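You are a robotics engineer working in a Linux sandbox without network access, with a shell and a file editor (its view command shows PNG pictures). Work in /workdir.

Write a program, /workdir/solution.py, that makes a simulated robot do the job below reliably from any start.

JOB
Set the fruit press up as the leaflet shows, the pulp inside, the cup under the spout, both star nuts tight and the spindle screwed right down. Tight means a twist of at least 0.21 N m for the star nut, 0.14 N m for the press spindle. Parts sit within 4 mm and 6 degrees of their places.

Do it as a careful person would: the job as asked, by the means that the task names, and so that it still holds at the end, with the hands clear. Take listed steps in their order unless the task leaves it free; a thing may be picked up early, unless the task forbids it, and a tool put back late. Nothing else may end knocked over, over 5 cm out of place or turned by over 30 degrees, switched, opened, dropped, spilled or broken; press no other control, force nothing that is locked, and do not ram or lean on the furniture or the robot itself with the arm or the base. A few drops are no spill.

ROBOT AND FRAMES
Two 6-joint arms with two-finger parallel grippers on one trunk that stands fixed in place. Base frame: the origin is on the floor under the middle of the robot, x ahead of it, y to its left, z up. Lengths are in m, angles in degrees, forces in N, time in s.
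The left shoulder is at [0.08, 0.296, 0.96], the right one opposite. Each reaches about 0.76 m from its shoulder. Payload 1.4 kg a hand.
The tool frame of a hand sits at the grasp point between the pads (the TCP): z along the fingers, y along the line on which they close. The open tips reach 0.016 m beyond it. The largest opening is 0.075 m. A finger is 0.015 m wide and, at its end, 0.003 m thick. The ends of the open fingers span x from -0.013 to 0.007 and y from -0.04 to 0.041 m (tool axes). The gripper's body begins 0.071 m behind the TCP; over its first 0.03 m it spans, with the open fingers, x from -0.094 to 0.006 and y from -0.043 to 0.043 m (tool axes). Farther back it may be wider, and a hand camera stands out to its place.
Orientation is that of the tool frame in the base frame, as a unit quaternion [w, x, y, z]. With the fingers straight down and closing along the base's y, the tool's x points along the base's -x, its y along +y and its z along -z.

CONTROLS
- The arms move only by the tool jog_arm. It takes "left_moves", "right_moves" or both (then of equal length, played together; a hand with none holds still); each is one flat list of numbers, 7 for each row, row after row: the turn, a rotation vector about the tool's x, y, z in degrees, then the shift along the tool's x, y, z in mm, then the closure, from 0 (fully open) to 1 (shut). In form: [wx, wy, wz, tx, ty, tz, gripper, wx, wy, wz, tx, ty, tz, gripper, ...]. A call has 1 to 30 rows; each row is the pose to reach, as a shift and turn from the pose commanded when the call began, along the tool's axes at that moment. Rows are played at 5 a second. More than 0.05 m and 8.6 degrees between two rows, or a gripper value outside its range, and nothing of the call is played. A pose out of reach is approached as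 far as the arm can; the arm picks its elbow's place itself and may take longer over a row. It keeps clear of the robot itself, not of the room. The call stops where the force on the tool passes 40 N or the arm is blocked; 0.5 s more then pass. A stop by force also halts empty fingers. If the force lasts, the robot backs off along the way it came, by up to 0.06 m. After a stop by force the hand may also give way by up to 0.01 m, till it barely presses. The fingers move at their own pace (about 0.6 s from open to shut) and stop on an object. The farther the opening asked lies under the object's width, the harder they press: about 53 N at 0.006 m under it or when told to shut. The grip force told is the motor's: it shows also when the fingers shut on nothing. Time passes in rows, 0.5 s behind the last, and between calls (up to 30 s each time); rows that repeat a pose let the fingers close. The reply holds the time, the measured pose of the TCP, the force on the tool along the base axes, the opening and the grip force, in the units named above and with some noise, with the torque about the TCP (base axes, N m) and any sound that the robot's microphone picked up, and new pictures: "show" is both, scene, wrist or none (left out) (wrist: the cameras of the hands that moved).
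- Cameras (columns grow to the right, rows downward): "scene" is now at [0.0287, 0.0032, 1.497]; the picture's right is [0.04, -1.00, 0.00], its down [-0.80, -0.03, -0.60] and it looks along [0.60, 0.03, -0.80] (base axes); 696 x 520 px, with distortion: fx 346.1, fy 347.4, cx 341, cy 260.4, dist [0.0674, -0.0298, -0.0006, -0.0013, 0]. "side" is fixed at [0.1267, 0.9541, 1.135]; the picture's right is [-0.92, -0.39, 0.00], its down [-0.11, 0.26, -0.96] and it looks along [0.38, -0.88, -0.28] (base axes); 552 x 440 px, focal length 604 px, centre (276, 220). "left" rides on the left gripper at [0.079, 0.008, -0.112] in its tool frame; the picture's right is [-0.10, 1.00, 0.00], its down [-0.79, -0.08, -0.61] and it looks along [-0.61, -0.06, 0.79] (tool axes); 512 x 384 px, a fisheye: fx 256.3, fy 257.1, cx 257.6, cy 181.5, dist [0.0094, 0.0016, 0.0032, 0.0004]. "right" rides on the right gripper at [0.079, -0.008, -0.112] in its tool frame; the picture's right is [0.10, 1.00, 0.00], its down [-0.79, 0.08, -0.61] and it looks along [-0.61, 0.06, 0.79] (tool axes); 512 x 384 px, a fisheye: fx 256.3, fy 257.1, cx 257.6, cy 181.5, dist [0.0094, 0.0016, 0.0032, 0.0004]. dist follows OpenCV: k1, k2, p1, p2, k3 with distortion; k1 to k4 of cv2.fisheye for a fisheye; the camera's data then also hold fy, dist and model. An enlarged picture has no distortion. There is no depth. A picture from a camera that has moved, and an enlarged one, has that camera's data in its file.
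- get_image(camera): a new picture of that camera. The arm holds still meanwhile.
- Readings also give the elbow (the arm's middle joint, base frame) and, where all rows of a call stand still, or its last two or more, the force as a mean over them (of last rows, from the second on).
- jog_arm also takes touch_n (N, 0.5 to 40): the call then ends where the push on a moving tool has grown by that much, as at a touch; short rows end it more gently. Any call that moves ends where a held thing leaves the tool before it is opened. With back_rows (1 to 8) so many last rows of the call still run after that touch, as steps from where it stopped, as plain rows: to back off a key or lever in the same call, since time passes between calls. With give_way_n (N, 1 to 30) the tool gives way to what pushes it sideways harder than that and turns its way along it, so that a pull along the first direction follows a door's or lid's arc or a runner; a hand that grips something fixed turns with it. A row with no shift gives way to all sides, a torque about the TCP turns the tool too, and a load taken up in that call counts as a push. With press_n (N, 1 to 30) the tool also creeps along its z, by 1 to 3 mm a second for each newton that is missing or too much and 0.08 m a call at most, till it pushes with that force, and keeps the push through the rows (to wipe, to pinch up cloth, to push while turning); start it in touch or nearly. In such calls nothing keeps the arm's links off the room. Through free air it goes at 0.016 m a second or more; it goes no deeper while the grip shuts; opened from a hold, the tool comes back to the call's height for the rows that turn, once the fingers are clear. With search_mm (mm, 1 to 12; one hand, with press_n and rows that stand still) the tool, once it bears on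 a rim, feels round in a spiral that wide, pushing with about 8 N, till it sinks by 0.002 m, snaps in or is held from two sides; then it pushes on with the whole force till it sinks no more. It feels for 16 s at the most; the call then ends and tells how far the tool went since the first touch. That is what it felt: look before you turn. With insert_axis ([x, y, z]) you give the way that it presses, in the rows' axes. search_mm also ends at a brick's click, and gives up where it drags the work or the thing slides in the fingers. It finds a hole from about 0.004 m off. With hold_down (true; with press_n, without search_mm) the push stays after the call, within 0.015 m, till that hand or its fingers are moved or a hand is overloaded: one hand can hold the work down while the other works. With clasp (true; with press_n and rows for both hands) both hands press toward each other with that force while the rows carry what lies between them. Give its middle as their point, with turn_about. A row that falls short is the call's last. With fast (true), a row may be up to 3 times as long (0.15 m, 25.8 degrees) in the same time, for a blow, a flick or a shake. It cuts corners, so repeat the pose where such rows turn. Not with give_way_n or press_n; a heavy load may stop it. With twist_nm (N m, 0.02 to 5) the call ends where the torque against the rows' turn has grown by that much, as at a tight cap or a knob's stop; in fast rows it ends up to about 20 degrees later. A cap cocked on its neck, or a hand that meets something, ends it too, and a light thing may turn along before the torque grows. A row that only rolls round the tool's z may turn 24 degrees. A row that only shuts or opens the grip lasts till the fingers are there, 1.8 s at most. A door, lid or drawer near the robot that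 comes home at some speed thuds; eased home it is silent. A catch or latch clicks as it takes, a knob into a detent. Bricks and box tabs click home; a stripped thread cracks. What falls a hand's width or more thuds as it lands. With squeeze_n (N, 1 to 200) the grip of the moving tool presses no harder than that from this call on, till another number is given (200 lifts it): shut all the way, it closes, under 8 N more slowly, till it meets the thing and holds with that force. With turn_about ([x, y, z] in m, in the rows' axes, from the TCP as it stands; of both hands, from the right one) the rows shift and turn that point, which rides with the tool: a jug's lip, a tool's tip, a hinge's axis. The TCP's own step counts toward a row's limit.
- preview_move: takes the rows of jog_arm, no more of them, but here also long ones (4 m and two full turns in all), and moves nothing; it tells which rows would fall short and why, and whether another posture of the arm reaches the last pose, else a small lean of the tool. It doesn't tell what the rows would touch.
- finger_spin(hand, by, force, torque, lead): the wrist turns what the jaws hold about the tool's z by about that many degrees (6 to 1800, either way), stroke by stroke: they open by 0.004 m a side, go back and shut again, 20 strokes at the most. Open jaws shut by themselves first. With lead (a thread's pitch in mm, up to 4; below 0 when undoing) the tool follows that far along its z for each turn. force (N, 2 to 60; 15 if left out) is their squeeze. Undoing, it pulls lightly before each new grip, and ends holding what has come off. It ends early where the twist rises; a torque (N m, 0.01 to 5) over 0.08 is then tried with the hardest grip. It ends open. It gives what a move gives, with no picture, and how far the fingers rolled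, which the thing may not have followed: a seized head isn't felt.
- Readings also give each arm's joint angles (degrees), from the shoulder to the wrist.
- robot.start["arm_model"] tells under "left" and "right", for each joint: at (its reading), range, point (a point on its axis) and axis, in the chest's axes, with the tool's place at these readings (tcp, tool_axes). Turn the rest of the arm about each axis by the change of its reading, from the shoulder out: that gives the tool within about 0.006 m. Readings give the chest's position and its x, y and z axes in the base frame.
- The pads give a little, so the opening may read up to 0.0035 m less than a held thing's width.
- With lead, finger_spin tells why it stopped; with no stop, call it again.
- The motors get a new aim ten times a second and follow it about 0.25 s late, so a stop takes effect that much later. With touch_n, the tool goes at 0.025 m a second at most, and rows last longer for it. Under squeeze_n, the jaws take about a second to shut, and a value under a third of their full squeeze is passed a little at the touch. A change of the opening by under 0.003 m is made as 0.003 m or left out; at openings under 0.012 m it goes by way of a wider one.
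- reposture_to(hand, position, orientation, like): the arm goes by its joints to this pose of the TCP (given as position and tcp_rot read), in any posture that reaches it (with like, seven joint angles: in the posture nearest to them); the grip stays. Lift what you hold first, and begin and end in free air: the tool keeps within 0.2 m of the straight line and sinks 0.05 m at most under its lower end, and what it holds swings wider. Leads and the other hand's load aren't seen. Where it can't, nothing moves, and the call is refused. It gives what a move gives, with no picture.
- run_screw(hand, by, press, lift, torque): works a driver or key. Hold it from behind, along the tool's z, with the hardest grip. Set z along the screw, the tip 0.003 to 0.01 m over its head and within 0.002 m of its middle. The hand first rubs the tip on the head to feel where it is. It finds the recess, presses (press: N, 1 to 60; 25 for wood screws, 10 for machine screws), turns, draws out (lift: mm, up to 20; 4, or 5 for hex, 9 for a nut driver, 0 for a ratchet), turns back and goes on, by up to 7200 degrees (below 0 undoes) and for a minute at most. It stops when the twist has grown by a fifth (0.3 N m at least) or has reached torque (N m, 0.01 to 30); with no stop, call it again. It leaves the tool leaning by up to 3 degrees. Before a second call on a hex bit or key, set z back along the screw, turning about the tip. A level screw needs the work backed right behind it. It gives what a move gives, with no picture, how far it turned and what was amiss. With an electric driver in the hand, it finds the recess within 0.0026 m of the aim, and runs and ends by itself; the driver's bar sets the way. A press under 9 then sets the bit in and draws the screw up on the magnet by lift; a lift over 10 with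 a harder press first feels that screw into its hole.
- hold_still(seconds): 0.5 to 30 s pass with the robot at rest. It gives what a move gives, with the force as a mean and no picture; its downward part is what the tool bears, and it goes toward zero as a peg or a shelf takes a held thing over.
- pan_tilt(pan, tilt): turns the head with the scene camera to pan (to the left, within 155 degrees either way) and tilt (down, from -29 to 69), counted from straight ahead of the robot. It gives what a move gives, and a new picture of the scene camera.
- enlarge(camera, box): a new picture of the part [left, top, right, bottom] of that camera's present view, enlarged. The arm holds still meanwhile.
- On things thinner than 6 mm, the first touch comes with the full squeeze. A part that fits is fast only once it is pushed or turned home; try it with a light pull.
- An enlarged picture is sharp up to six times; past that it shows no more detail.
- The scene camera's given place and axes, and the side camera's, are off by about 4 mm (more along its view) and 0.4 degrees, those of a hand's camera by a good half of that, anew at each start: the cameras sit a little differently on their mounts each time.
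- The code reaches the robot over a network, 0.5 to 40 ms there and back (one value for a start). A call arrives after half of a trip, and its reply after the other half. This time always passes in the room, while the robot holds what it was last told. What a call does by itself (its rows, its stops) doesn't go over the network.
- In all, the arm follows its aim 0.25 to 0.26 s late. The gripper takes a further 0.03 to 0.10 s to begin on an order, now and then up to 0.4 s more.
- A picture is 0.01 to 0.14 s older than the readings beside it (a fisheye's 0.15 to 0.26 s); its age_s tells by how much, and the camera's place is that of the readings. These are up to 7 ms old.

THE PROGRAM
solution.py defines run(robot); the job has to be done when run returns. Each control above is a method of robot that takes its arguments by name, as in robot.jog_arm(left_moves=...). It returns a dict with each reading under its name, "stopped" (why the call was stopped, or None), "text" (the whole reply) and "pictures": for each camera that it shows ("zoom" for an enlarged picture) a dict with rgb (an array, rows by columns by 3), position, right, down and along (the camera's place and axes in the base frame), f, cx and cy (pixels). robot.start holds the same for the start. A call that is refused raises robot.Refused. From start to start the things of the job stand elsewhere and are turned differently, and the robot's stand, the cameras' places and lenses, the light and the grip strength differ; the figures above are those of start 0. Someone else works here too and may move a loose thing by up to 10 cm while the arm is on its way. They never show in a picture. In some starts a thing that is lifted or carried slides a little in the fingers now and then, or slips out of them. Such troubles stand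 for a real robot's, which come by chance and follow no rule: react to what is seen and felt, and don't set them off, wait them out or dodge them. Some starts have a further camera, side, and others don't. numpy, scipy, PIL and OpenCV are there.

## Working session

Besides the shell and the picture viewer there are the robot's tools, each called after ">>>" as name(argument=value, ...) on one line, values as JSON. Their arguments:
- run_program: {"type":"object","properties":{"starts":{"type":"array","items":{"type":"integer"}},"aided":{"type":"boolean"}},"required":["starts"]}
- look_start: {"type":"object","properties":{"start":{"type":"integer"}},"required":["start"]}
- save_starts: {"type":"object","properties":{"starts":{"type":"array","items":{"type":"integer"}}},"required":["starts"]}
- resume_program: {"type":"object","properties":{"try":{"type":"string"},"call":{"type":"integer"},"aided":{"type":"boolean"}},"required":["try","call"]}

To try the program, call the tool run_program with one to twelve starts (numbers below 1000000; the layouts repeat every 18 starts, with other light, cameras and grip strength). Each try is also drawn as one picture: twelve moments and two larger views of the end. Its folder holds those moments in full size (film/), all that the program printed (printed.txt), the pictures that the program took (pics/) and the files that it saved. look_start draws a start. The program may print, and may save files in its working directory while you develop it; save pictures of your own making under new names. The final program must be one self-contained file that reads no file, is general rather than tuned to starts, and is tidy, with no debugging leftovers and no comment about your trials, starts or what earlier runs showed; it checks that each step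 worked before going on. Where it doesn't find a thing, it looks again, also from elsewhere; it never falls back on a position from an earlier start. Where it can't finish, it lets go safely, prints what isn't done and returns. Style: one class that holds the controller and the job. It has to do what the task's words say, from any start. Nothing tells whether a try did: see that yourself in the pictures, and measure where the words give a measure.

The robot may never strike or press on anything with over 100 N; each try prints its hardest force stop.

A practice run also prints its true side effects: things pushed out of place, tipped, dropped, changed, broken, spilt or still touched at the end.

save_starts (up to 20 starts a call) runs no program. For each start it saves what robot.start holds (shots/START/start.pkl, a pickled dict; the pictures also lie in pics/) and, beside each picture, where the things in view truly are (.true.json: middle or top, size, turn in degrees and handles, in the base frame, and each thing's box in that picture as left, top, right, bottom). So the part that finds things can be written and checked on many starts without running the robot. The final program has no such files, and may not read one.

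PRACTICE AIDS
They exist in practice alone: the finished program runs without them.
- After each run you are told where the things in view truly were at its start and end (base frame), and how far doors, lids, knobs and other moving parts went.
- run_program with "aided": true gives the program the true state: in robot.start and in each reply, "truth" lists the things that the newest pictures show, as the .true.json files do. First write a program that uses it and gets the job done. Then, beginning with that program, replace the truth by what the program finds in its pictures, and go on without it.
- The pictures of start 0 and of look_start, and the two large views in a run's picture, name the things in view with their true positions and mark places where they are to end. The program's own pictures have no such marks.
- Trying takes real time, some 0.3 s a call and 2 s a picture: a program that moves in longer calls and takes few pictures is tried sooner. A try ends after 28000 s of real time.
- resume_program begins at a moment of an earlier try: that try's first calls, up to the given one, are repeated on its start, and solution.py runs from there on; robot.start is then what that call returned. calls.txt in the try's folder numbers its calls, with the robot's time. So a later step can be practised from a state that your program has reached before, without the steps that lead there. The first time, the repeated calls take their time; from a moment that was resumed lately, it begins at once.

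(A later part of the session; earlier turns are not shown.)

```bash
cd /workdir && cat src/d_*.py src/g_*.py
```

```text
# ---------------------------------------------------------------- pictures
# A picture is the robot's dict with one more entry: "frame", the camera's calibrated place.

GRID = 0.004
INDEPENDENT_EDGES = 30


def camera_frame(pic):
    R = np.array([pic["right"], pic["down"], pic["along"]], float).T
    return frame(pic["position"], Rotation.from_matrix(R).as_matrix())


def pixels(pic, P):
    C = apply(inv(pic["frame"]), P)
    z = np.maximum(C[..., 2], 1e-3)
    x, y = C[..., 0] / z, C[..., 1] / z
    k = pic.get("dist")
    if k is not None and pic.get("model") == "fisheye":
        r = np.hypot(x, y) + 1e-9
        t = np.arctan(r)
        s = t * (1 + k[0] * t ** 2 + k[1] * t ** 4 + k[2] * t ** 6 + k[3] * t ** 8) / r
        x, y = x * s, y * s
    elif k is not None:
        q = np.minimum(x * x + y * y, 2.5)
        s = 1 + k[0] * q + k[1] * q * q + k[4] * q ** 3
        x, y = x * s + 2 * k[2] * x * y + k[3] * (q + 2 * x * x), y * s + k[2] * (q + 2 * y * y) + 2 * k[3] * x * y
    return np.stack([pic["cx"] + pic["f"] * x, pic["cy"] + pic.get("fy", pic["f"]) * y], -1)


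def in_picture(pic, U, margin=3):
    h, w = pic["rgb"].shape[:2]
    return (U[..., 0] > margin) & (U[..., 0] < w - margin) & (U[..., 1] > margin) & (U[..., 1] < h - margin)


def sample(image, U):
    U = U.astype(np.float32) - 0.5
    return cv2.remap(image, U[..., 0], U[..., 1], cv2.INTER_LINEAR, borderMode=cv2.BORDER_REPLICATE)


def smoothed(pic, sigma):
    if ("smooth", sigma) not in pic:
        pic["smooth", sigma] = cv2.GaussianBlur(pic["rgb"].astype(np.float32), (0, 0), sigma)
    return pic["smooth", sigma]


def colours(pic):
    """Each pixel's colour class, judged against the bare table around it (which is LIGHT)."""
    if "colours" not in pic:
        rgb = smoothed(pic, 0.7) + 4
        small = cv2.resize(rgb, None, fx=0.125, fy=0.125, interpolation=cv2.INTER_AREA)
        level = small.min(2)
        size = int(np.clip(0.018 * pic["f"] / (pic["frame"][2, 3] - 0.6), 11, 61)) | 1
        closed = cv2.morphologyEx(level, cv2.MORPH_CLOSE, np.ones((size, size), np.uint8))
        bare = (level > 0.6 * small.max(2)) & (level > 0.9 * closed) & (level > 0.4 * np.percentile(level, 90))
        weight = bare.astype(np.float32)[..., None] + 1e-6
        sums = [cv2.GaussianBlur(a, (0, 0), size / 5) + 1e-3 * a.mean((0, 1)) for a in (small * weight, weight.repeat(3, 2))]
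        r, g, b = cv2.split(rgb / cv2.resize(sums[0] / sums[1], rgb.shape[1::-1]))
        warm = r > 1.3 * b
        pic["colours"] = np.select([r > 1.9 * g, warm & (g > 1.32 * b), warm, np.maximum(r, b) < 0.47, (r < 0.86) | (b > 1.1 * r)],
                                   [RED, WOOD, BROWN, DARK, GREY], LIGHT).astype(np.uint8)
    return pic["colours"]


def colours_at(pic, P):
    """The colour classes at the points P; ANY outside the picture."""
    U = pixels(pic, P)
    seen = in_picture(pic, U, 1)
    U = np.where(seen[..., None], U, 0).astype(int)
    return np.where(seen, colours(pic)[U[..., 1], U[..., 0]], ANY)


def colour_match(pic, model, T, offsets=np.zeros((1, 3)), blockers=()):
    """How well the model's colours fit the picture at T, for each of the offsets: 1 at best. A hidden point counts half."""
    def likeness(colour, P, unseen):
        seen = unblocked(apply(T, P), pic["frame"][:3, 3], blockers)
        return np.where(seen, LIKENESS[colour, colours_at(pic, apply(T, P) + offsets[:, None])], unseen)

    hits = np.hstack([likeness(colour, P, 0.5) for colour, P in model["inside"]])
    return hits.mean(1) - 0.5 * likeness(model["inside"][0][0], model["outside"], 0.0).mean(1)


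def candidates(pic, model, rest, ground, others, count=5):
    """The frames where the model's colours fit best, for a thing that lies as rest does on one of the points ground."""
    colour, anchor = model["inside"][0][0], apply(rest, model["inside"][0][1][0])
    ground = ground[LIKENESS[colour, colours_at(pic, ground + anchor[2] * UP)] > 0.45]
    ground = ground[unblocked(ground + anchor[2] * UP, pic["frame"][:3, 3], others)]
    period = model["period"] if lean(rest) < 1 else 360
    found = []
    for yaw in np.arange(0, period, 6 if model["radius"] > 0.1 else 10) if period else [0]:
        T = spun(2, yaw) @ frame(-anchor * [1, 1, 0]) @ rest
        score = colour_match(pic, model, T, ground)
        found += [(score[i], frame(ground[i]) @ T) for i in np.argsort(-score)[:12 if period else 400] if score[i] > 0.4]
    best = []
    for score, T in sorted(found, key=lambda f: -f[0]):
        if len(best) < count and all(norm(T[:3, 3] - B[:3, 3]) > 0.012 or norm(T[:3, 0] - B[:3, 0]) > 0.3 for B in best):
            best.append(T)
    return best


def unblocked(P, eye, blockers):
    """Which of the points P are hidden from eye by none of the blockers (solids, frame, skin)."""
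    keep = np.ones(len(P), bool)
    for solids, B, skin in blockers:
        keep[keep] = ~hidden(solids, apply(inv(B), P[keep]), apply(inv(B), eye), skin)
    return keep


def seen_edges(pic, model, T, blockers=()):
    eye = apply(inv(T), pic["frame"][:3, 3])
    E = edges_from(model, eye)
    view = unit(eye - E[:, :3])
    E = E[((view * E[:, 10:13]).sum(1) * (view * E[:, 13:16]).sum(1) <= 0) & (np.abs((view * E[:, 3:6]).sum(1)) < 0.97)]
    E = E[in_picture(pic, pixels(pic, apply(T, E[:, :3])))]
    E = E[~hidden(model["solids"], E[:, :3] + 2 * MM * (E[:, 10:13] + E[:, 13:16]), eye)]
    return E[unblocked(apply(T, E[:, :3]), pic["frame"][:3, 3], blockers)]


def edge_geometry(pic, E, T):
    """Pixels, picture normals, and how far each edge moves along its normal for a nudge of T."""
    P = apply(T, E[:, :3])
    U = pixels(pic, P)
    G = np.stack([(pixels(pic, P + 1e-5 * e) - U) * 1e5 for e in np.eye(3)], -1)
    t = unit(np.einsum("nij,nj->ni", G, E[:, 3:6] @ T[:3, :3].T))
    n = np.c_[-t[:, 1], t[:, 0]]
    n *= np.where(np.einsum("ni,nij,nj->n", n, G, E[:, 6:9] @ T[:3, :3].T) < 0, -1.0, 1.0)[:, None]
    G = np.einsum("ni,nij->nj", n, G)
    return U, n, np.c_[G, np.cross(P - T[:3, 3], G)]


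def contrast(E, step, level):
    """How strongly each colour step (edge, place, colour) at this level of brightness speaks for its edge.

    Wood may be lit or in shade, so any step also counts for it as far as it leads to a yellower colour.
    """
    tint = E[:, 9].astype(int)[:, None]
    yellowing = (level[..., 2] * step[..., 1] - level[..., 1] * step[..., 2]) / (level[..., 1] + level[..., 2] + 30) ** 2
    step = step / (level.max(2, keepdims=True) + 40)
    size, toward = 0.58 * np.linalg.norm(step, axis=2), (step * TINTS[tint]).sum(2)
    return np.select([tint == ANY, tint == WOOD], [size, np.maximum(toward, np.minimum(size, 10 * yellowing))], toward)


def likely_frames(pic, model, prior, covariance, blockers, random, count):
    """Of many frames drawn around prior, those at which the model's edges meet the most contrast."""
    E = seen_edges(pic, model, prior, blockers)
    if len(E) < 12:
        return []
    E = E[::1 + len(E) // 160]
    n, P = edge_geometry(pic, E, prior)[1], apply(prior, E[:, :3])
    X = random.multivariate_normal(np.zeros(6), 1.5 * covariance, 900)
    moves = X[:, :3] + np.cross(X[:, 3:], (P - prior[:3, 3])[:, None])
    U = pixels(pic, P[:, None] + moves)
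    width = float(np.clip(round(0.12 * np.einsum("ni,nsi->ns", n, U).std(1).mean()), 1, 6))
    a, b = (sample(smoothed(pic, 0.7 * width), U + s * width * n[:, None]) for s in (1, -1))
    score = np.sqrt(contrast(E, a - b, (a + b) / 2).clip(0, 0.15)).mean(0)
    best = []
    for i in np.argsort(-score)[:100]:
        if len(best) < count and all(np.abs(U[:, i] - U[:, k]).mean() > 1.5 * width for k in best):
            best.append(i)
    return [nudged(prior, X[i]) for i in best]


def find_edges(pic, E, U, n, reach):
    """Offset of the likeliest edge within reach pixels along each normal, and its strength (0 where there is none)."""
    stride = 1.0 if reach < 9 else 2.0 if reach < 24 else 3.0
    s = np.arange(-math.ceil(reach / stride) - 2, math.ceil(reach / stride) + 3) * stride
    image, t = smoothed(pic, 0.7 * stride), np.c_[-n[:, 1], n[:, 0]]
    V = sum(sample(image, (U + t * w * stride)[:, None] + n[:, None] * s[None, :, None]) for w in (-1.5, 0, 1.5)) / 3
    g = contrast(E, V[:, 2:] - V[:, :-2], V[:, 1:-1])
    a, b, c, s = g[:, :-2], g[:, 1:-1], g[:, 2:], s[2:-2]
    merit = np.where((b >= a) & (b > c) & (b > 0.025), np.sqrt(b.clip(0, 0.35)) * np.exp(-0.8 * (s / reach) ** 2), 0)
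    i, k = np.arange(len(E)), merit.argmax(1)
    a, b, c, found = a[i, k], b[i, k], c[i, k], merit[i, k] > 0
    return np.where(found, s[k] + stride * 0.5 * (a - c) / np.minimum(a - 2 * b + c, -1e-9), 0), np.where(found, b, 0)


def fit_edges(pic, model, prior, covariance, blockers=(), start=None, reach=0.008):
    """Fits the model's edges to the picture, from start and searching reach metres wide at first.

    Gives the frame, the share of the edges that were met there, and the information that they hold on its nudge.
    """
    T = prior if start is None else start
    scale = pic["f"] / norm(T[:3, 3] - pic["frame"][:3, 3])
    finest = max(2.0, model["rough"] * scale)
    stiffness = np.linalg.inv(covariance)
    for step, width in enumerate([*np.geomspace(max(min(reach * scale, 45), finest), finest, 7), finest]):
        if step % 2 == 0:
            E = seen_edges(pic, model, T, blockers)
        if len(E) < 12:
            return prior, 0.0, np.zeros((6, 6))
        U, n, J = edge_geometry(pic, E, T)
        d, strength = find_edges(pic, E, U, n, width)
        x, pull = np.zeros(6), stiffness @ gap_to(prior, T)
        for _ in range(4):
            w = np.sqrt(strength.clip(0, 0.2) / 0.2) / (1 + ((d - J @ x) / (0.3 * width)) ** 2) / (0.5 * width) ** 2
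            w *= min(1.0, INDEPENDENT_EDGES / len(E)) * (width / finest) ** 2
            H = J.T @ (J * w[:, None])
            x = np.linalg.solve(H + stiffness, J.T @ (w * d) - pull)
        T = nudged(T, x)
    return T, float(np.mean((np.abs(d - J @ x) < 0.6 * finest) & (strength > 0))), H


def best_fit(pic, model, prior, covariance, blockers, random):
    """Fits the model from prior and, unless that meets nearly all its edges, from other likely frames."""
    width = math.sqrt(np.trace(covariance[:3, :3]))
    fits = [fit_edges(pic, model, prior, covariance, blockers, reach=min(0.015, 0.001 + width))]
    for start in likely_frames(pic, model, prior, covariance, blockers, random, 5) if fits[0][1] < 0.88 else ():
        fits.append(fit_edges(pic, model, prior, covariance, blockers, start, 0.001 + 0.25 * width))
    return max(fits, key=lambda f: f[1] - 0.004 * gap_to(prior, f[0]) @ np.linalg.solve(covariance, gap_to(prior, f[0])))


def patches_on(pic, height, classes, least):
    """A level grid of points, and the outlines (in grid steps) of the patches of these colours at least so wide on it."""
    X, Y = np.meshgrid(np.arange(0.16, 1.1, GRID), np.arange(-0.9, 0.9, GRID), indexing="ij")
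    P = np.stack([X, Y, np.full(X.shape, height)], -1)
    size = round(least / GRID)
    mask = cv2.morphologyEx(np.isin(colours_at(pic, P), classes).astype(np.uint8), cv2.MORPH_OPEN, np.ones((size, size), np.uint8))
    return P, cv2.findContours(mask, cv2.RETR_EXTERNAL, cv2.CHAIN_APPROX_SIMPLE)[0]


def table_top(pic, height):
    """A grid of points on the table: within the common outline of the large bare patches in the picture."""
    P, patches = patches_on(pic, height, [LIGHT], 0.036)
    large = [c for c in patches if cv2.contourArea(c) * GRID ** 2 > 0.06]
    inside = np.ones(P.shape[:2], np.uint8)
    if large:
        inside = cv2.fillConvexPoly(0 * inside, cv2.convexHull(np.vstack(large)), 1)
    return P[inside > 0]


def leaflet_shape(pic, base, blockers):
    """The standing leaflet as an obstacle: the room over the reddish drawings that show beyond the base."""
    P, patches = patches_on(pic, base[2, 3], [RED, BROWN], 0.008)
    spots = [P[c[:, 0, 1], c[:, 0, 0]] for c in patches if cv2.contourArea(c) * GRID ** 2 < 0.01]
    spots = [s for s in spots if s[:, 0].min() > base[0, 3] + 0.15 and np.abs(s[:, 1] - base[1, 3]).max() < 0.4
             and unblocked(s.mean(0)[None], pic["frame"][:3, 3], blockers)[0]]
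    if len(spots) < 3:
        return shape(radius=2000)
    grown = (np.vstack(spots)[:, None] + around(0.04, 0))[..., :2].reshape(-1, 2) / MM
    corners = cv2.boxPoints(cv2.minAreaRect(grown.astype(np.float32)))
    return shape(solids=[prism(sorted(corners, key=lambda c: heading(c - corners.mean(0))), 0, 300)], radius=2000)


def find_thing(pic, model, rests, ground, others, blockers):
    """Searches the picture for a thing that lies in one of the ways rests; gives (score, frame) for each likely place."""
    found = []
    for rest in rests:
        for guess in candidates(pic, model, rest, ground, others):
            T, share, _ = fit_edges(pic, model, guess, doubt((6, 6, 0.5), (0.3, 0.3, 6)), blockers, reach=0.006)
            found.append((share + colour_match(pic, model, T, blockers=blockers)[0], T))
    return found

    # ------------------------------------------------------------ seeing

    def picture(self, camera, P=None):
        """A new picture of the camera, enlarged on the points P if there are any."""
        lens = self.lens[camera]
        if camera in HANDS and not self.fresh:
            self.note(self.robot.hold_still(seconds=0.5))
        self.fresh = False
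        if P is None:
            return self.locate_camera(camera, dict(self.robot.get_image(camera=camera)["pictures"][camera]))
        now = dict(lens, q=self.q.get(camera), lash_side=self.lash_side.get(camera))
        U, size = pixels(dict(lens, frame=self.camera_at(now, self.cal)), P), np.array(lens["rgb"].shape[1::-1])
        low, high = U.min(0).clip(0, size), U.max(0).clip(0, size)
        box = np.clip(max(high - low) + 16, 100, 300) * np.array([1, 0.75])
        corner = np.clip((low + high - box) / 2, 0, size - box)
        reply = self.robot.enlarge(camera=camera, box=[int(v) for v in (*corner, *(corner + box))])
        return self.locate_camera(camera, dict(reply["pictures"]["zoom"]))

    def bounds(self, name, T=None, margin=0.0):
        """Points that span a thing, with a margin."""
        P = self.shape_of(name)["edges"][:, :3]
        return apply(self.place[name] if T is None else T, P + margin * unit(P - P.mean(0)))

    def blockers(self, pic, *names):
        """What may hide the things named in a picture."""
        out = [(self.shape_of(n)["solids"], T, -0.5 * MM) for n, T in self.place.items() if n not in names and n != "leaflet"]
        if pic["camera"] == "scene":
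            out.append(([PLATFORM], np.eye(4), -4 * MM))
        else:
            h = pic["camera"]
            out.append((hand_solids(self.gap(h)), self.tool(h), -1.5 * MM))
            if self.carried(h) and self.held["name"] not in names:
                out.append((self.shape_of(self.held["name"])["solids"], self.tool(h) @ self.held["grip"], -2 * MM))
        return out

    def viewpoints(self, h, point, reach=(0.26, 0.36), skip=()):
        """Clear postures from which the hand's camera has the point in view, at a distance within reach."""
        n, yaw = 400, heading(point - self.shoulder[h])
        frames = []
        for turn, tilt, roll, angle, d in self.random.uniform((-110, -10, -20, 14, reach[0]), (110, 45, 20, 24, reach[1]), (n, 5)):
            sight = self.camera_place[h] + d * spun(1, -angle)[:3, 2]
            frames.append(hand_frame(point, yaw + turn, tilt) @ spun(0, roll) @ frame(-sight))
        Q, frames = self.joints_at(h, frames), np.array(frames)
        good = np.flatnonzero(self.room_in_joints(h, Q) > 8)
        good = good[self.clearance(h, Q[good], FULL_OPENING, carried=self.carried(h)) >= 0.029] if len(good) else good
        blockers = [(self.shape_of(name)["solids"], T, -5 * MM) for name, T in self.place.items() if name not in skip]
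        return Q[[i for i in good if not skip or unblocked(point[None], apply(frames[i], self.camera_place[h]), blockers)[0]]]

    def calibrate(self, h):
        """Looks at the base from postures that differ as much as they can."""
        if h in self.calibrated:
            return
        self.park(HANDS[h == "left"])
        middle = apply(self.place["base"], [0.02, 0, 0.05])
        Q = self.viewpoints(h, middle)
        weights = np.array([3, 1.5, 1, 1.5, 1.5, 0.6])
        visited, seen = [], 0
        for _ in range(10):
            if seen == 6 or not len(Q):
                break
            apart = [np.linalg.norm((Q - q) * weights, axis=1) for q in visited]
            visited.append(Q[np.argmax(np.min(apart, 0)) if visited else np.argmin(np.abs(Q - Q.mean(0)).sum(1))])
            self.go(h, visited[-1], 5)
            before = {name: inv(self.place["base"]) @ T for name, T in self.place.items()}
            seen += self.sight_base(self.picture(h, middle + around(0.125, 0)), 0.6)
            self.place = {name: self.place["base"] @ T for name, T in before.items()}
        if seen < 3:
            raise RuntimeError(f"the {h} hand's camera does not find the base")
        self.calibrated.add(h)

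    def rests(self, name):
        """The ways in which a thing may lie on the table."""
        return RESTS.get(kind_of(name), [np.eye(4)])[:None if name in self.traces else 1]

    def whole(self, name):
        """The thing with which this one is measured."""
        return "rack" if name in self.racked else name

    def parts_of(self, name):
        """A thing with those others that are measured as one with it."""
        return (name, *{"rack": self.racked, "base": [n for n in ("hoop", "beam") if n in self.seated]}.get(name, ()))

    def model_of(self, name):
        if name == "rack":
            return rack_shape(self.racked.values())
        return joined(self.shape_of(name), [(self.shape_of(n), self.seated[n]) for n in self.parts_of(name)[1:]])

    def overlaps(self, name, T):
        """Tells whether the thing at T would lie within another one."""
        for other, B in self.place.items():
            if other not in self.parts_of(name):
                for a, b, between in ((name, other, inv(B) @ T), (other, name, inv(T) @ B)):
                    P = np.vstack([np.zeros((0, 3))] + [P for _, P in self.shape_of(a)["inside"]])
                    if np.any(distance(self.shape_of(b)["solids"], apply(between, P)) < -3 * MM):
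                        return True
        return False

    def search(self, pics, names, lenience=0.0, where=slice(None)):
        """Searches the free table in the pictures for the things named and notes their places; the best fits come first."""
        ground, found = self.ground[where] * [1, 1, 0] + self.table * UP, []
        for pic, name in itertools.product(pics, {kind_of(n): n for n in names}.values()):
            others = [(self.shape_of(n)["solids"], T, 0.0) for n, T in self.place.items()] + [([PLATFORM], np.eye(4), 0.0)]
            found += [(score, kind_of(name), T) for score, T in
                      find_thing(pic, self.model_of(name), self.rests(name), ground, others, self.blockers(pic))]
        for score, kind, T in sorted(found, key=lambda f: -f[0]):
            name = next((n for n in names if kind_of(n) == kind and n not in self.place), None)
            if name and score >= BELIEF.get(kind, 1.15) - lenience and not self.overlaps(name, T):
                self.put(name, T)
        return all(name in self.place for name in names)

    def measure(self, pic, name, prior, covariance):
        """Fits a thing that is about at prior to the picture; gives its frame and the share of its edges that were met.

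        Its size in the picture tells its distance no better than the model is true.
        """
        model, blockers = self.model_of(name), self.blockers(pic, *self.parts_of(name))
        ray = np.r_[prior[:3, 3] - pic["frame"][:3, 3], 0, 0, 0] * 0.6 * model["rough"] / model["radius"]
        wide = covariance + np.outer(ray, ray) + doubt(0, (0, 0, 8 * (len(model["phases"]) > 1)), prior)
        fits = [(*best_fit(pic, model, prior @ spun(2, a), wide, blockers, self.random)[:2], a) for a in model["phases"]]
        T, share, phase = max(fits, key=lambda f: f[1])
        return nudged(prior, covariance @ np.linalg.solve(wide, gap_to(prior, T @ spun(2, -phase)))), share

    def sight(self, pic, name, T, least=0.5):
        """Looks for a thing at T, then farther around, and notes where it is. Tells whether it was seen."""
        for covariance, more in ((doubt((1.5, 1.5, 2.5), (1.5, 1.5, 1)), 0.0), (doubt((3, 3, 7), (4, 4, 3)), 0.15)):
            seen, share = self.measure(pic, name, T, covariance)
            if share > least + more:
                self.put(name, seen)
                return True
        return False

    def put(self, name, T):
        """Notes a thing's place, with what it holds."""
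        if name == "base":
            self.put_base(T)
        self.place[name] = T
        if name == "rack":
            self.place.update({stave: T @ RACK_POCKETS[k] for stave, k in self.racked.items()})

    def forget(self, name):
        for part in self.parts_of(name):
            self.place.pop(part, None)
        self.racked.pop(name, None)
        self.seated.pop(name, None)

    def trace(self, name, T):
        """Notes a place at which to look first if the thing goes missing."""
        self.traces[name] = [T, *self.traces.get(name, [])[:1]]

    def overview(self, pan, tilt):
        reply = self.note(self.robot.pan_tilt(pan=pan, tilt=tilt))
        self.lens["scene"] = dict(reply["pictures"]["scene"], given=camera_frame(reply["pictures"]["scene"]))
        return self.locate_camera("scene", self.lens["scene"])

    def tiles(self):
        """Enlarged pictures from the head of the table around the base."""
        middle = self.place["base"][:3, 3]
        return [self.picture("scene", middle + points([-0.22, 0.24], [y - 0.24, y + 0.24], [0])) for y in (0.3, 0, -0.34)]

    def find_base(self):
        """Measures the press from the head, searching for it if it is not where it was. Gives the head's picture."""
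        for view in HEAD_VIEWS:
            pic, place = self.overview(*view), dict(self.place)
            self.loosen_base(1.0, 0.5)
            seen = "base" in place and self.sight_base(self.picture("scene", self.bounds("base")), 0.5)
            if not seen:
                self.ground = table_top(pic, self.table) if "base" not in place else self.ground
                self.place = {name: T for name, T in place.items() if name not in ("base", *self.seated)}
                self.loosen_base(8.0, 4.0)
                seen = self.search([pic], ["base"]) and self.sight_base(self.picture("scene", self.bounds("base")), 0.5)
            if seen:
                pic["frame"] = self.camera_at(pic, self.cal)
                return pic
            self.place = place
        raise RuntimeError("the press base is not to be seen")

    def survey(self):
        """Parks the arms and finds the things from the head."""
        for h in HANDS:
            self.play(h, self.joint_path(h, [self.joints(h), np.r_[self.joints(h)[0], PARK[h][1:]], PARK[h]]))
        pic = self.find_base()
        self.racked = {f"stave{k}": k for k in range(len(RACK_POCKETS))}
        pics = self.tiles()
        self.search([pic], ["rack", "beam"])
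        self.search(pics, [n for n in LOOSE if n not in self.place and kind_of(n) not in ("nut", "spindle")])
        self.shapes["leaflet"] = leaflet_shape(pic, self.place["base"], self.blockers(pic))
        self.place["leaflet"] = flat(0, 0, self.table)
        self.search(pics, ["spindle"])
        self.search(pics, ["nut0", "nut1"])

    def inspect(self, name, point, within):
        """Looks with a hand's camera for a thing near a point: at its traces there, and on the table."""
        for h in sorted(HANDS, key=lambda h: norm(point - self.shoulder[h])):
            Q = self.viewpoints(h, point + 0.02 * UP, (0.2, 0.3), [name])
            if len(Q):
                self.go(h, Q[np.argmax(np.minimum(self.room_in_joints(h, Q), 15) + self.random.random(len(Q)))], 5)
                pic = self.picture(h, point + np.vstack([around(within + 0.03, 0), around(within + 0.03, 0.04)]))
                return (any(self.sight(pic, name, T) for T in self.traces.get(name, []) if norm(T[:3, 3] - point) < within)
                        or self.search([pic], [name], 0.15, np.linalg.norm((self.ground - point)[:, :2], axis=1) < within))
        return False

    def find(self, name):
        """Looks for a thing from the head, then with the hands: where it seems to be, where it was, and where the head cannot see."""
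        self.park(*HANDS)
        pic, traces = self.find_base(), self.traces.get(name, [])
        if any(self.sight(self.picture("scene", self.bounds(name, T, 0.02)), name, T, 0.6) for T in traces):
            return
        seems = self.search([*self.tiles(), pic], [name], 0.25)
        spots = [(np.r_[self.bounds(name).mean(0)[:2], self.table], 0.06)] if seems else []
        spots += [(T[:3, 3], 0.11) for T in traces] * 2
        hidden_spots = [self.last_drop[:2]] if self.last_drop is not None else []
        hidden_spots += [(0.22, y) for y in (0, 0.15, -0.15, 0.3, -0.3)] + [self.place["base"][:2, 3] + p for p in ((0.15, 0), (0, 0.15), (0, -0.15))]
        for point, within in spots + [(np.r_[p, self.table], 0.11) for p in hidden_spots]:
            self.forget(name)
            if self.inspect(name, point, within):
                return
        raise RuntimeError(f"the {name} is not to be found")
```

```bash
cd /workdir && cat src/f_*.py
```

```text
# ---------------------------------------------------------------- the controller and the job

# What is calibrated. For each arm: its joints' zero errors, their backlash, its camera's mount, its own stand, and
# what error is left in the present posture. Then the scene camera's mount and the place of the base.
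ZERO, LASH, MOUNT, STAND, DRIFT = ({h: np.arange(6) + 6 * k + 30 * i for i, h in enumerate(HANDS)} for k in range(5))
MOUNT["scene"], BASE = np.arange(60, 66), np.arange(66, 72)
DRIFT_SPREAD = spread(0.35, 0.05)
PARK = {h: np.radians([60 * SIDE[h], -15, 110, 80, 0, 0]) for h in HANDS}
PLATFORM = prism(oblong(-400, 160, -440, 440), 0, 850)
NO_GAP = 0.03
HOVER = 44.0
EASY = 5.0
TRIES = 8
HEAD_VIEWS = ((0, 56), (20, 50), (-20, 50))
LOOSE = ("rack", "beam", "plate", "hoop", "strainer", "parcel", "block", "cup", "spindle", "nut0", "nut1")


class FruitPress:
    """A step that cannot be done raises RuntimeError."""

    def __init__(self, robot):
        self.robot = robot
        self.random = np.random.default_rng(0)
        chest = np.array(robot.start["chest position"])
        self.shoulder = {h: chest + [0.06, 0.3 * SIDE[h], 0] for h in HANDS}
        arm = np.r_[np.radians([1.5, 1.2, 1.2, 2.5, 2.5, 2.5, 0.12, 0.08, 0.06, 0.06, 0.08, 0.1]), spread(2, 0.3),
                    spread((5, 5, 3), (0.5, 0.6, 0.1)), DRIFT_SPREAD]
        self.cal = np.zeros(72)
        self.cal_doubt = np.diag(np.r_[arm, arm, spread((4, 4, 6), 0.4), spread((50, 50, 6), (0.03, 0.03, 10))] ** 2)
        self.calibrated = set()
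        self.read, self.q = {}, {}
        self.lash_side = {h: np.zeros(6) for h in HANDS}
        self.note(robot.start)
        self.aim = dict(self.q)
        self.lag = {h: np.stack([np.radians([0, -0.25, -0.15, 0, 0, 0]), JOINT_FRICTION], 1) for h in HANDS}
        self.lag_doubt = {h: np.tile(np.diag(np.radians([0.2, 0.25]) ** 2), (6, 1, 1)) for h in HANDS}
        self.opening = {h: FULL_OPENING for h in HANDS}
        self.lens = {c: dict(robot.start["pictures"][c]) for c in (*HANDS, "scene")}
        self.camera_place = {h: apply(inv(self.read[h]), self.lens[h]["position"]) for h in HANDS}
        for c in self.lens:
            self.locate_camera(c, self.lens[c])
        self.place = {}
        self.shapes = dict(SHAPES)
        self.table = 0.74
        self.ground = None
        self.held = None
        self.seated = {}
        self.racked = {}
        self.traces = {}
        self.last_drop = None
        self.adrift = set()

    # ------------------------------------------------------------ readings and calibration

    def note(self, reply):
        self.last, self.fresh = reply, True
        for h in HANDS:
            self.read[h] = frame(reply[h + "_position"], Rotation.from_quat(np.roll(reply[h + "_tcp_rot"], -1)).as_matrix())
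            self.follow(h, joints_for(self.shoulder[h], self.read[h]))
        return reply

    def follow(self, h, q):
        """Notes that the motors have gone on to q: backlash is taken up and the error left over fades."""
        step, self.q[h] = q - self.q.get(h, q), q
        self.lash_side[h] = np.clip(self.lash_side[h] + step / math.radians(0.15), -1, 1)
        keep = math.exp(-max(0.0, math.degrees(norm(step)) - 0.3) / 25)
        self.cal[DRIFT[h]] *= keep
        self.cal_doubt[DRIFT[h]] *= keep
        self.cal_doubt[:, DRIFT[h]] *= keep
        self.cal_doubt[DRIFT[h], DRIFT[h]] += (1 - keep ** 2) * DRIFT_SPREAD ** 2

    def joints(self, h):
        """Where the joints truly are."""
        return self.q[h] + self.cal[ZERO[h]] - self.cal[LASH[h]] * self.lash_side[h]

    def stand(self, h, cal=None):
        """Takes frames from where the arm's model has them to where they are."""
        return nudged(frame(self.shoulder[h]), (self.cal if cal is None else cal)[STAND[h]]) @ frame(-self.shoulder[h])

    def tools_at(self, h, Q):
        return self.stand(h) @ chain(self.shoulder[h], Q)[0]

    def tool(self, h):
        return nudged(self.tools_at(h, self.joints(h)), self.cal[DRIFT[h]])

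    def joints_at(self, h, T):
        return joints_for(self.shoulder[h], inv(self.stand(h)) @ np.asarray(T))

    def room_in_joints(self, h, Q):
        return np.minimum(joint_room(Q - self.cal[ZERO[h]]), np.degrees(Q[..., 2] - JOINT_LOW[2]) / 3)

    def gap(self, h):
        return self.last[h + "_finger_gap"] / MM

    def locate_camera(self, camera, pic):
        """Notes what is needed to place a picture's camera under any calibration."""
        pic["camera"], pic["given"] = camera, camera_frame(pic)
        if camera in HANDS:
            pic["given"] = frame(self.camera_place[camera], self.read[camera][:3, :3].T @ pic["given"][:3, :3])
            pic["q"], pic["lash_side"] = self.q[camera], self.lash_side[camera]
        pic["frame"] = self.camera_at(pic, self.cal)
        return pic

    def camera_at(self, pic, cal):
        h = pic["camera"]
        if h == "scene":
            A = np.kron(np.eye(2), self.lens[h]["given"][:3, :3])
            return nudged(pic["given"], A @ cal[MOUNT[h]])
        T = self.stand(h, cal) @ chain(self.shoulder[h], pic["q"] + cal[ZERO[h]] - cal[LASH[h]] * pic["lash_side"])[0]
        return nudged(T, cal[DRIFT[h]]) @ nudged(pic["given"], cal[MOUNT[h]])

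    def apparent_base(self, pic, cal):
        """Where the base would seem to be in the picture if cal were the truth, and how that changes with cal."""
        def seems(x):
            return pic["frame"] @ inv(self.camera_at(pic, x)) @ nudged(self.place["base"], x[BASE])

        h, T, J = pic["camera"], seems(cal), np.zeros((6, len(cal)))
        for i in np.r_[MOUNT[h], BASE, (*ZERO[h], *LASH[h], *STAND[h], *DRIFT[h]) if h in HANDS else ()].astype(int):
            J[:, i] = gap_to(T, seems(cal + 1e-5 * (np.arange(len(cal)) == i))) * 1e5
        return T, J

    def sight_base(self, pic, least=0.42):
        """Measures the base in the picture and improves the calibration by it. Tells whether it was seen."""
        expected, J = self.apparent_base(pic, self.cal)
        S = J @ self.cal_doubt @ J.T
        width = float(np.sqrt(np.trace(S[:3, :3])))
        model, blockers = self.model_of("base"), self.blockers(pic, *self.parts_of("base"))
        for _ in range(1 if width < 0.003 else 4):
            seen, share, H = best_fit(pic, model, expected, 2 * S + doubt(0.7, 0.15), blockers, self.random)
            if share > least:
                break
        if share < least:
            return False
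        noise = np.linalg.inv(H + np.linalg.inv(doubt(30, 10))) + doubt((0.2, 0.2, 0.5), 0.1, pic["frame"])
        cal = self.cal
        for _ in range(3 if width > 0.003 else 1):
            expected, J = self.apparent_base(pic, cal) if cal is not self.cal else (expected, J)
            K = self.cal_doubt @ J.T @ np.linalg.inv(J @ self.cal_doubt @ J.T + noise)
            cal = self.cal + K @ (gap_to(expected, seen) + J @ (cal - self.cal))
        self.cal_doubt = self.cal_doubt - K @ J @ self.cal_doubt
        self.cal_doubt = (self.cal_doubt + self.cal_doubt.T) / 2
        self.put_base(nudged(self.place["base"], cal[BASE]))
        self.cal, self.cal[BASE] = cal, 0
        pic["frame"] = self.camera_at(pic, self.cal)
        return True

    def loosen_base(self, mm=0.2, deg=0.1):
        """Allows for the base having been pushed by about so much."""
        self.cal_doubt[BASE, BASE] += spread((mm, mm, 0), (0, 0, deg)) ** 2

    def put_base(self, T):
        """Notes the base's place, with all that sits on it; the table's height goes by it."""
        for name in self.place:
            self.place[name] = frame((T[2, 3] - self.table) * UP) @ self.place[name]
        self.place["base"], self.table = T, T[2, 3]
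        self.place.update({name: T @ seat for name, seat in self.seated.items()})

    # ------------------------------------------------------------ moving

    def friction(self, h, q):
        """How far each joint trails its aim; the shoulder's friction grows with the reach."""
        reach = UPPER_ARM * math.sin(q[1]) + FOREARM * math.sin(q[1] + q[2] - FOREARM_KINK)
        return self.lag[h][:, 1] + np.radians([0, 1.7 * (reach - 0.36), 0, 0, 0, 0])

    def sag(self, h, q, force, point):
        """How much farther the joints must be aimed to exert this force at a point (in the tool's frame)."""
        J = jacobian(self.shoulder[h], q, apply(chain(self.shoulder[h], q)[0], point))
        return J[:3].T @ force / JOINT_STIFFNESS

    def play(self, h, path, rest=0, press=0.0, free=True, **options):
        """Takes the arm along a path of joint angles, aiming beyond it by what friction and load hold it back.

        rest rows are added at the end, press newtons push downward there, and free tells that nothing is touched.
        """
        q, way, side, aims = self.joints(h), np.zeros(6), self.lash_side[h], []
        for k, goal in enumerate(path):
            way = np.clip(way + (goal - q) / math.radians(0.08), -1, 1)
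            side = np.clip(side + (goal - q) / math.radians(0.15), -1, 1)
            q = goal
            lift = (self.held["weight"] if self.held and self.held["hand"] == h else 0.0) - press * (k + 1) / len(path)
            point = self.held["grip"][:3, 3] if self.held else np.zeros(3)
            aims.append(goal - self.cal[ZERO[h]] + self.cal[LASH[h]] * side + self.lag[h][:, 0] + self.friction(h, goal) * way
                        + (self.sag(h, goal, lift * UP, point) if lift else 0))
        done = self.send(h, aims + aims[-1:] * rest, path, **options)
        if done and free and rest >= 2:
            self.learn_lag(h, way, path[-1] - self.joints(h))
        return done

    def send(self, h, aims, path=(), **options):
        """Plays the aims as rows, with more rows where a step is too long. Tells whether it got to their end."""
        rows = [(self.aim[h], chain(self.shoulder[h], self.aim[h])[0])]
        for aim in np.clip(aims, JOINT_LOW - 0.02, JOINT_HIGH + 0.02):
            start, step = rows[-1][0], gap_to(rows[-1][1], chain(self.shoulder[h], aim)[0])
            n = max(1, math.ceil(max(norm(step[:3]) / 0.047, math.degrees(norm(step[3:])) / 8.2) / (2 if options.get("fast") else 1)))
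            rows += [(q, chain(self.shoulder[h], q)[0]) for q in np.linspace(start, aim, n + 1)[1:]]
        for q in path[2:-3]:
            self.follow(h, q - self.cal[ZERO[h]])
        for first in range(1, len(rows), 30):
            chunk, origin = rows[first:first + 30], inv(rows[first - 1][1])
            moves = [np.r_[np.degrees(rotvec(origin @ T)), (origin @ T)[:3, 3] / MM, 1 - self.opening[h] / FULL_OPENING] for _, T in chunk]
            reply = self.robot.jog_arm(**{h + "_moves": np.ravel(moves).tolist()}, **options)
            self.aim[h] = chunk[-1][0]
            stopped = bool(reply["stopped"]) or "as far as the arm can" in reply["text"]
            if stopped or first + 30 >= len(rows):
                self.note(reply)
            if stopped:
                self.aim[h] = self.q[h]
                self.fix_aim(h)
            if self.carried(h) and self.gap(h) < max(0.4 * self.held["gap"], self.held["gap"] - 12):
                name, self.last_drop, self.held = self.held["name"], self.held_frame()[:3, 3], None
                raise RuntimeError(f"the {name} slipped out of the fingers")
            if stopped:
                return False
        return True

    def fix_aim(self, h):
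        """A stop leaves the motors aiming at an unknown pose; this gives them the one noted as their aim."""
        T = chain(self.shoulder[h], self.aim[h])[0]
        try:
            self.note(self.robot.reposture_to(hand=h, position=T[:3, 3].tolist(), like=self.last[h + "_joint angles"],
                                              orientation=np.roll(Rotation.from_matrix(T[:3, :3]).as_quat(), 1).tolist()))
            self.adrift.discard(h)
        except self.robot.Refused:
            self.adrift.add(h)

    def learn_lag(self, h, way, miss):
        """Improves each moved joint's bias and friction by how far it fell short."""
        for j in np.flatnonzero((np.abs(way) > 0.99) & (np.abs(miss) < math.radians(2.5))):
            P, row = self.lag_doubt[h][j] + np.diag(np.radians([0.07, 0.04]) ** 2), np.array([1, way[j]])
            K = P @ row / (row @ P @ row + JOINT_SCATTER[j] ** 2)
            self.lag[h][j] += K * miss[j]
            self.lag_doubt[h][j] = P - np.outer(K, row @ P)

    def line_to(self, h, T, step=12.0):
        """Joint angles along the straight way of the tool to T, about step millimetres apart and easing off at the end."""
        start, drift = self.tools_at(h, self.joints(h)), self.cal[DRIFT[h]]
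        way = gap_to(start, nudged(T, -drift))
        n = max(2, math.ceil(1.3 * max(norm(way[:3]) / MM / step, math.degrees(norm(way[3:])) / 6)))
        return self.joints_at(h, [nudged(start, way * math.sin(math.pi / 2 * k / n)) for k in range(1, n + 1)])

    def glide(self, h, T, step=12.0, rest=3, **options):
        path = self.line_to(h, T, step)
        if self.room_in_joints(h, path).min() < min(0.0, self.room_in_joints(h, self.joints(h))) - 1:
            raise RuntimeError("a straight move is out of reach")
        return self.play(h, path, rest, **options)

    def settle(self, h, goal, tolerance, point=np.eye(4), tries=5):
        """Brings a frame that rides with the tool to goal, moving only those joints that are worth their scatter."""
        for _ in range(tries):
            q, now = self.joints(h), self.tool(h) @ point
            error = gap_to(now, goal) / tolerance
            if norm(error[:2]) < 1 and np.abs(error).max() < 1:
                return True
            J, choices = jacobian(self.shoulder[h], q, apply(inv(self.stand(h)), now[:3, 3])) / tolerance[:, None], []
            for moved in map(np.array, itertools.product((0, 1), repeat=6)):
                A = J * moved
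                step = np.linalg.solve(A.T @ A + 50 * np.eye(6), A.T @ error)
                step *= np.abs(step) > math.radians(0.08)
                choices.append((np.sum((error - J @ step) ** 2) + np.sum((J * JOINT_SCATTER * (step != 0)) ** 2), step))
            step = min(choices, key=lambda c: c[0])[1]
            if not step.any():
                break
            self.play(h, [q + step / 2, q + step], 3)
        return np.abs(gap_to(self.tool(h) @ point, goal) / tolerance).max() < 2

    def set_opening(self, h, opening, **options):
        self.opening[h] = opening
        self.send(h, [self.aim[h]] * 2, **options)

    # ------------------------------------------------------------ keeping clear

    def shape_of(self, name):
        return self.shapes[kind_of(name)]

    def surroundings(self, h):
        """The robot's own stand and its other, parked arm, as solids."""
        y = -SIDE[h]
        return [PLATFORM, prism(oblong(-200, 90, -110, 110), 0, 1600), tube(75, 850, 1050, at=(60, 300 * SIDE[h])),
                tube(110, 850, 1330, at=(80, 340 * y)), tube(90, 985, 1330, at=(150, 465 * y))]

    def clearance(self, h, Q, opening, skip=(), carried=None, fine=False):
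        """For each posture in Q the least distance of hand, wrist and carried part (name, grip) from anything else.

        With fine, as for a slow and measured move, the fingertips' distance counts up to threefold.
        """
        spheres = hand_spheres(SIDE[h], round(opening))
        own = len(spheres)
        if carried:
            edges = self.shape_of(carried[0])["edges"][::3, :3]
            spheres = np.vstack([spheres, np.c_[apply(carried[1], edges), np.zeros(len(edges))]])
            skip = (*skip, carried[0])
        centres, radii = arm_spheres(self.shoulder[h], np.atleast_2d(Q), spheres)
        P = apply(self.stand(h), centres.reshape(-1, 3))
        d = np.minimum(P[:, 2] - self.table, np.minimum(P[:, 1] - self.ground[:, 1].min(), 0.1))
        near = (P[:, 0] < 0.32) & (np.tile(np.arange(len(radii)), len(centres)) < len(radii) - 2)
        d[near] = np.minimum(d[near], distance(self.surroundings(h), P[near]))
        low = np.flatnonzero(P[:, 2] < self.table + 0.36)
        for name, T in self.place.items():
            if name not in skip:
                model = self.shape_of(name)
                near = low[((P[low] - T[:3, 3]) ** 2).sum(1) < (model["radius"] + 0.06) ** 2]
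                d[near] = np.minimum(d[near], distance(model["solids"], apply(inv(T), P[near])))
        d = d.reshape(len(centres), -1) - radii
        d[:, :own] *= np.interp(spheres[:own, 2], [-0.04, 0], [1, 3]) if fine else 1
        return np.minimum(np.delete(d, np.s_[own:len(spheres)], 1).min(1), d[:, own:len(spheres)].min(1, initial=NO_GAP))

    def carried(self, h):
        return (self.held["name"], self.held["grip"]) if self.held and self.held["hand"] == h else None

    def joint_path(self, h, stops):
        """Joint angles through the stops, in rows as long as they may be, gentle at both ends."""
        fine = np.vstack([np.linspace(a, b, 20, endpoint=False) for a, b in zip(stops, stops[1:])] + [stops[-1]])
        T = chain(self.shoulder[h], fine)[0]
        turn = np.linalg.norm(np.diff(T[:, :3, :3], axis=0), axis=(1, 2)) / math.sqrt(2)
        along = np.r_[0, np.cumsum(np.maximum(np.linalg.norm(np.diff(T[:, :3, 3], axis=0), axis=1) / 0.04, turn / math.radians(7)) + 1e-9)]
        speed = np.minimum(1.0, np.minimum(np.arange(1, math.ceil(along[-1]) + 4), np.arange(math.ceil(along[-1]) + 3, 0, -1)) / 3.5)
        at = np.cumsum(speed) / speed.sum() * along[-1]
        return np.stack([np.interp(at, along, fine[:, j]) for j in range(6)], 1)

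    def route(self, h, goal):
        """A clear path from the present posture to goal: direct, over lifted postures, or over the best of these varied."""
        start, carried, opening = self.joints(h), self.carried(h), max(self.gap(h), self.opening[h])
        ends, ends_at = self.clearance(h, [start, goal], opening, carried=carried), self.tools_at(h, [start, goal])[:, :3, 3]

        def lifted(t, mm):
            return self.joints_at(h, raised(self.tools_at(h, start + t * (goal - start)), mm))

        options = [np.zeros((0, 6))] + [[lifted(t, mm) for t in at] for mm in (25, 55, 95, 150) for at in ([0.5], [0, 1], [0, 0.5, 1])]
        best = (np.inf,)
        for k in range(len(options) + 250):
            vias = options[k] if k < len(options) else best[2] + self.random.normal(0, 0.1, best[2].shape) * (self.random.random(best[2].shape) < 0.4)
            vias = np.clip(vias, JOINT_LOW + 0.1, JOINT_HIGH - 0.1)
            path = self.joint_path(h, [start, *vias, goal])
            fine = np.vstack([path, (path[1:] + path[:-1]) / 2])
            away = np.linalg.norm(self.tools_at(h, fine)[:, :3, 3] - ends_at[:, None], axis=2)
            need = np.minimum(0.02 if h in self.calibrated else 0.029, (ends[:, None] - 0.002 + 0.15 * away).min(0))
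            short = (need - self.clearance(h, fine, opening, carried=carried)).clip(0)
            if short.max() < (1 if k < len(options) else 2.5) * MM:
                return path
            if len(vias) > 1 and short.sum() < best[0]:
                best = (short.sum(), short.max(), vias, path)
        if best[1] > 8 * MM:
            raise RuntimeError("there is no clear way for the arm")
        return best[3]

    def go(self, h, goal, rest=4):
        """Takes the arm to the posture goal, after parking the other one."""
        if goal is not PARK[h]:
            self.park(HANDS[h == "left"])
        for _ in range(3):
            if h in self.adrift:
                self.fix_aim(h)
            if self.play(h, self.route(h, goal), rest):
                return
        raise RuntimeError("the arm is blocked")

    def parked(self, h):
        return np.abs(self.joints(h) - PARK[h]).max() < math.radians(10)

    def park(self, *hands):
        for h in hands:
            if not self.parked(h):
                self.go(h, PARK[h], 0)
```

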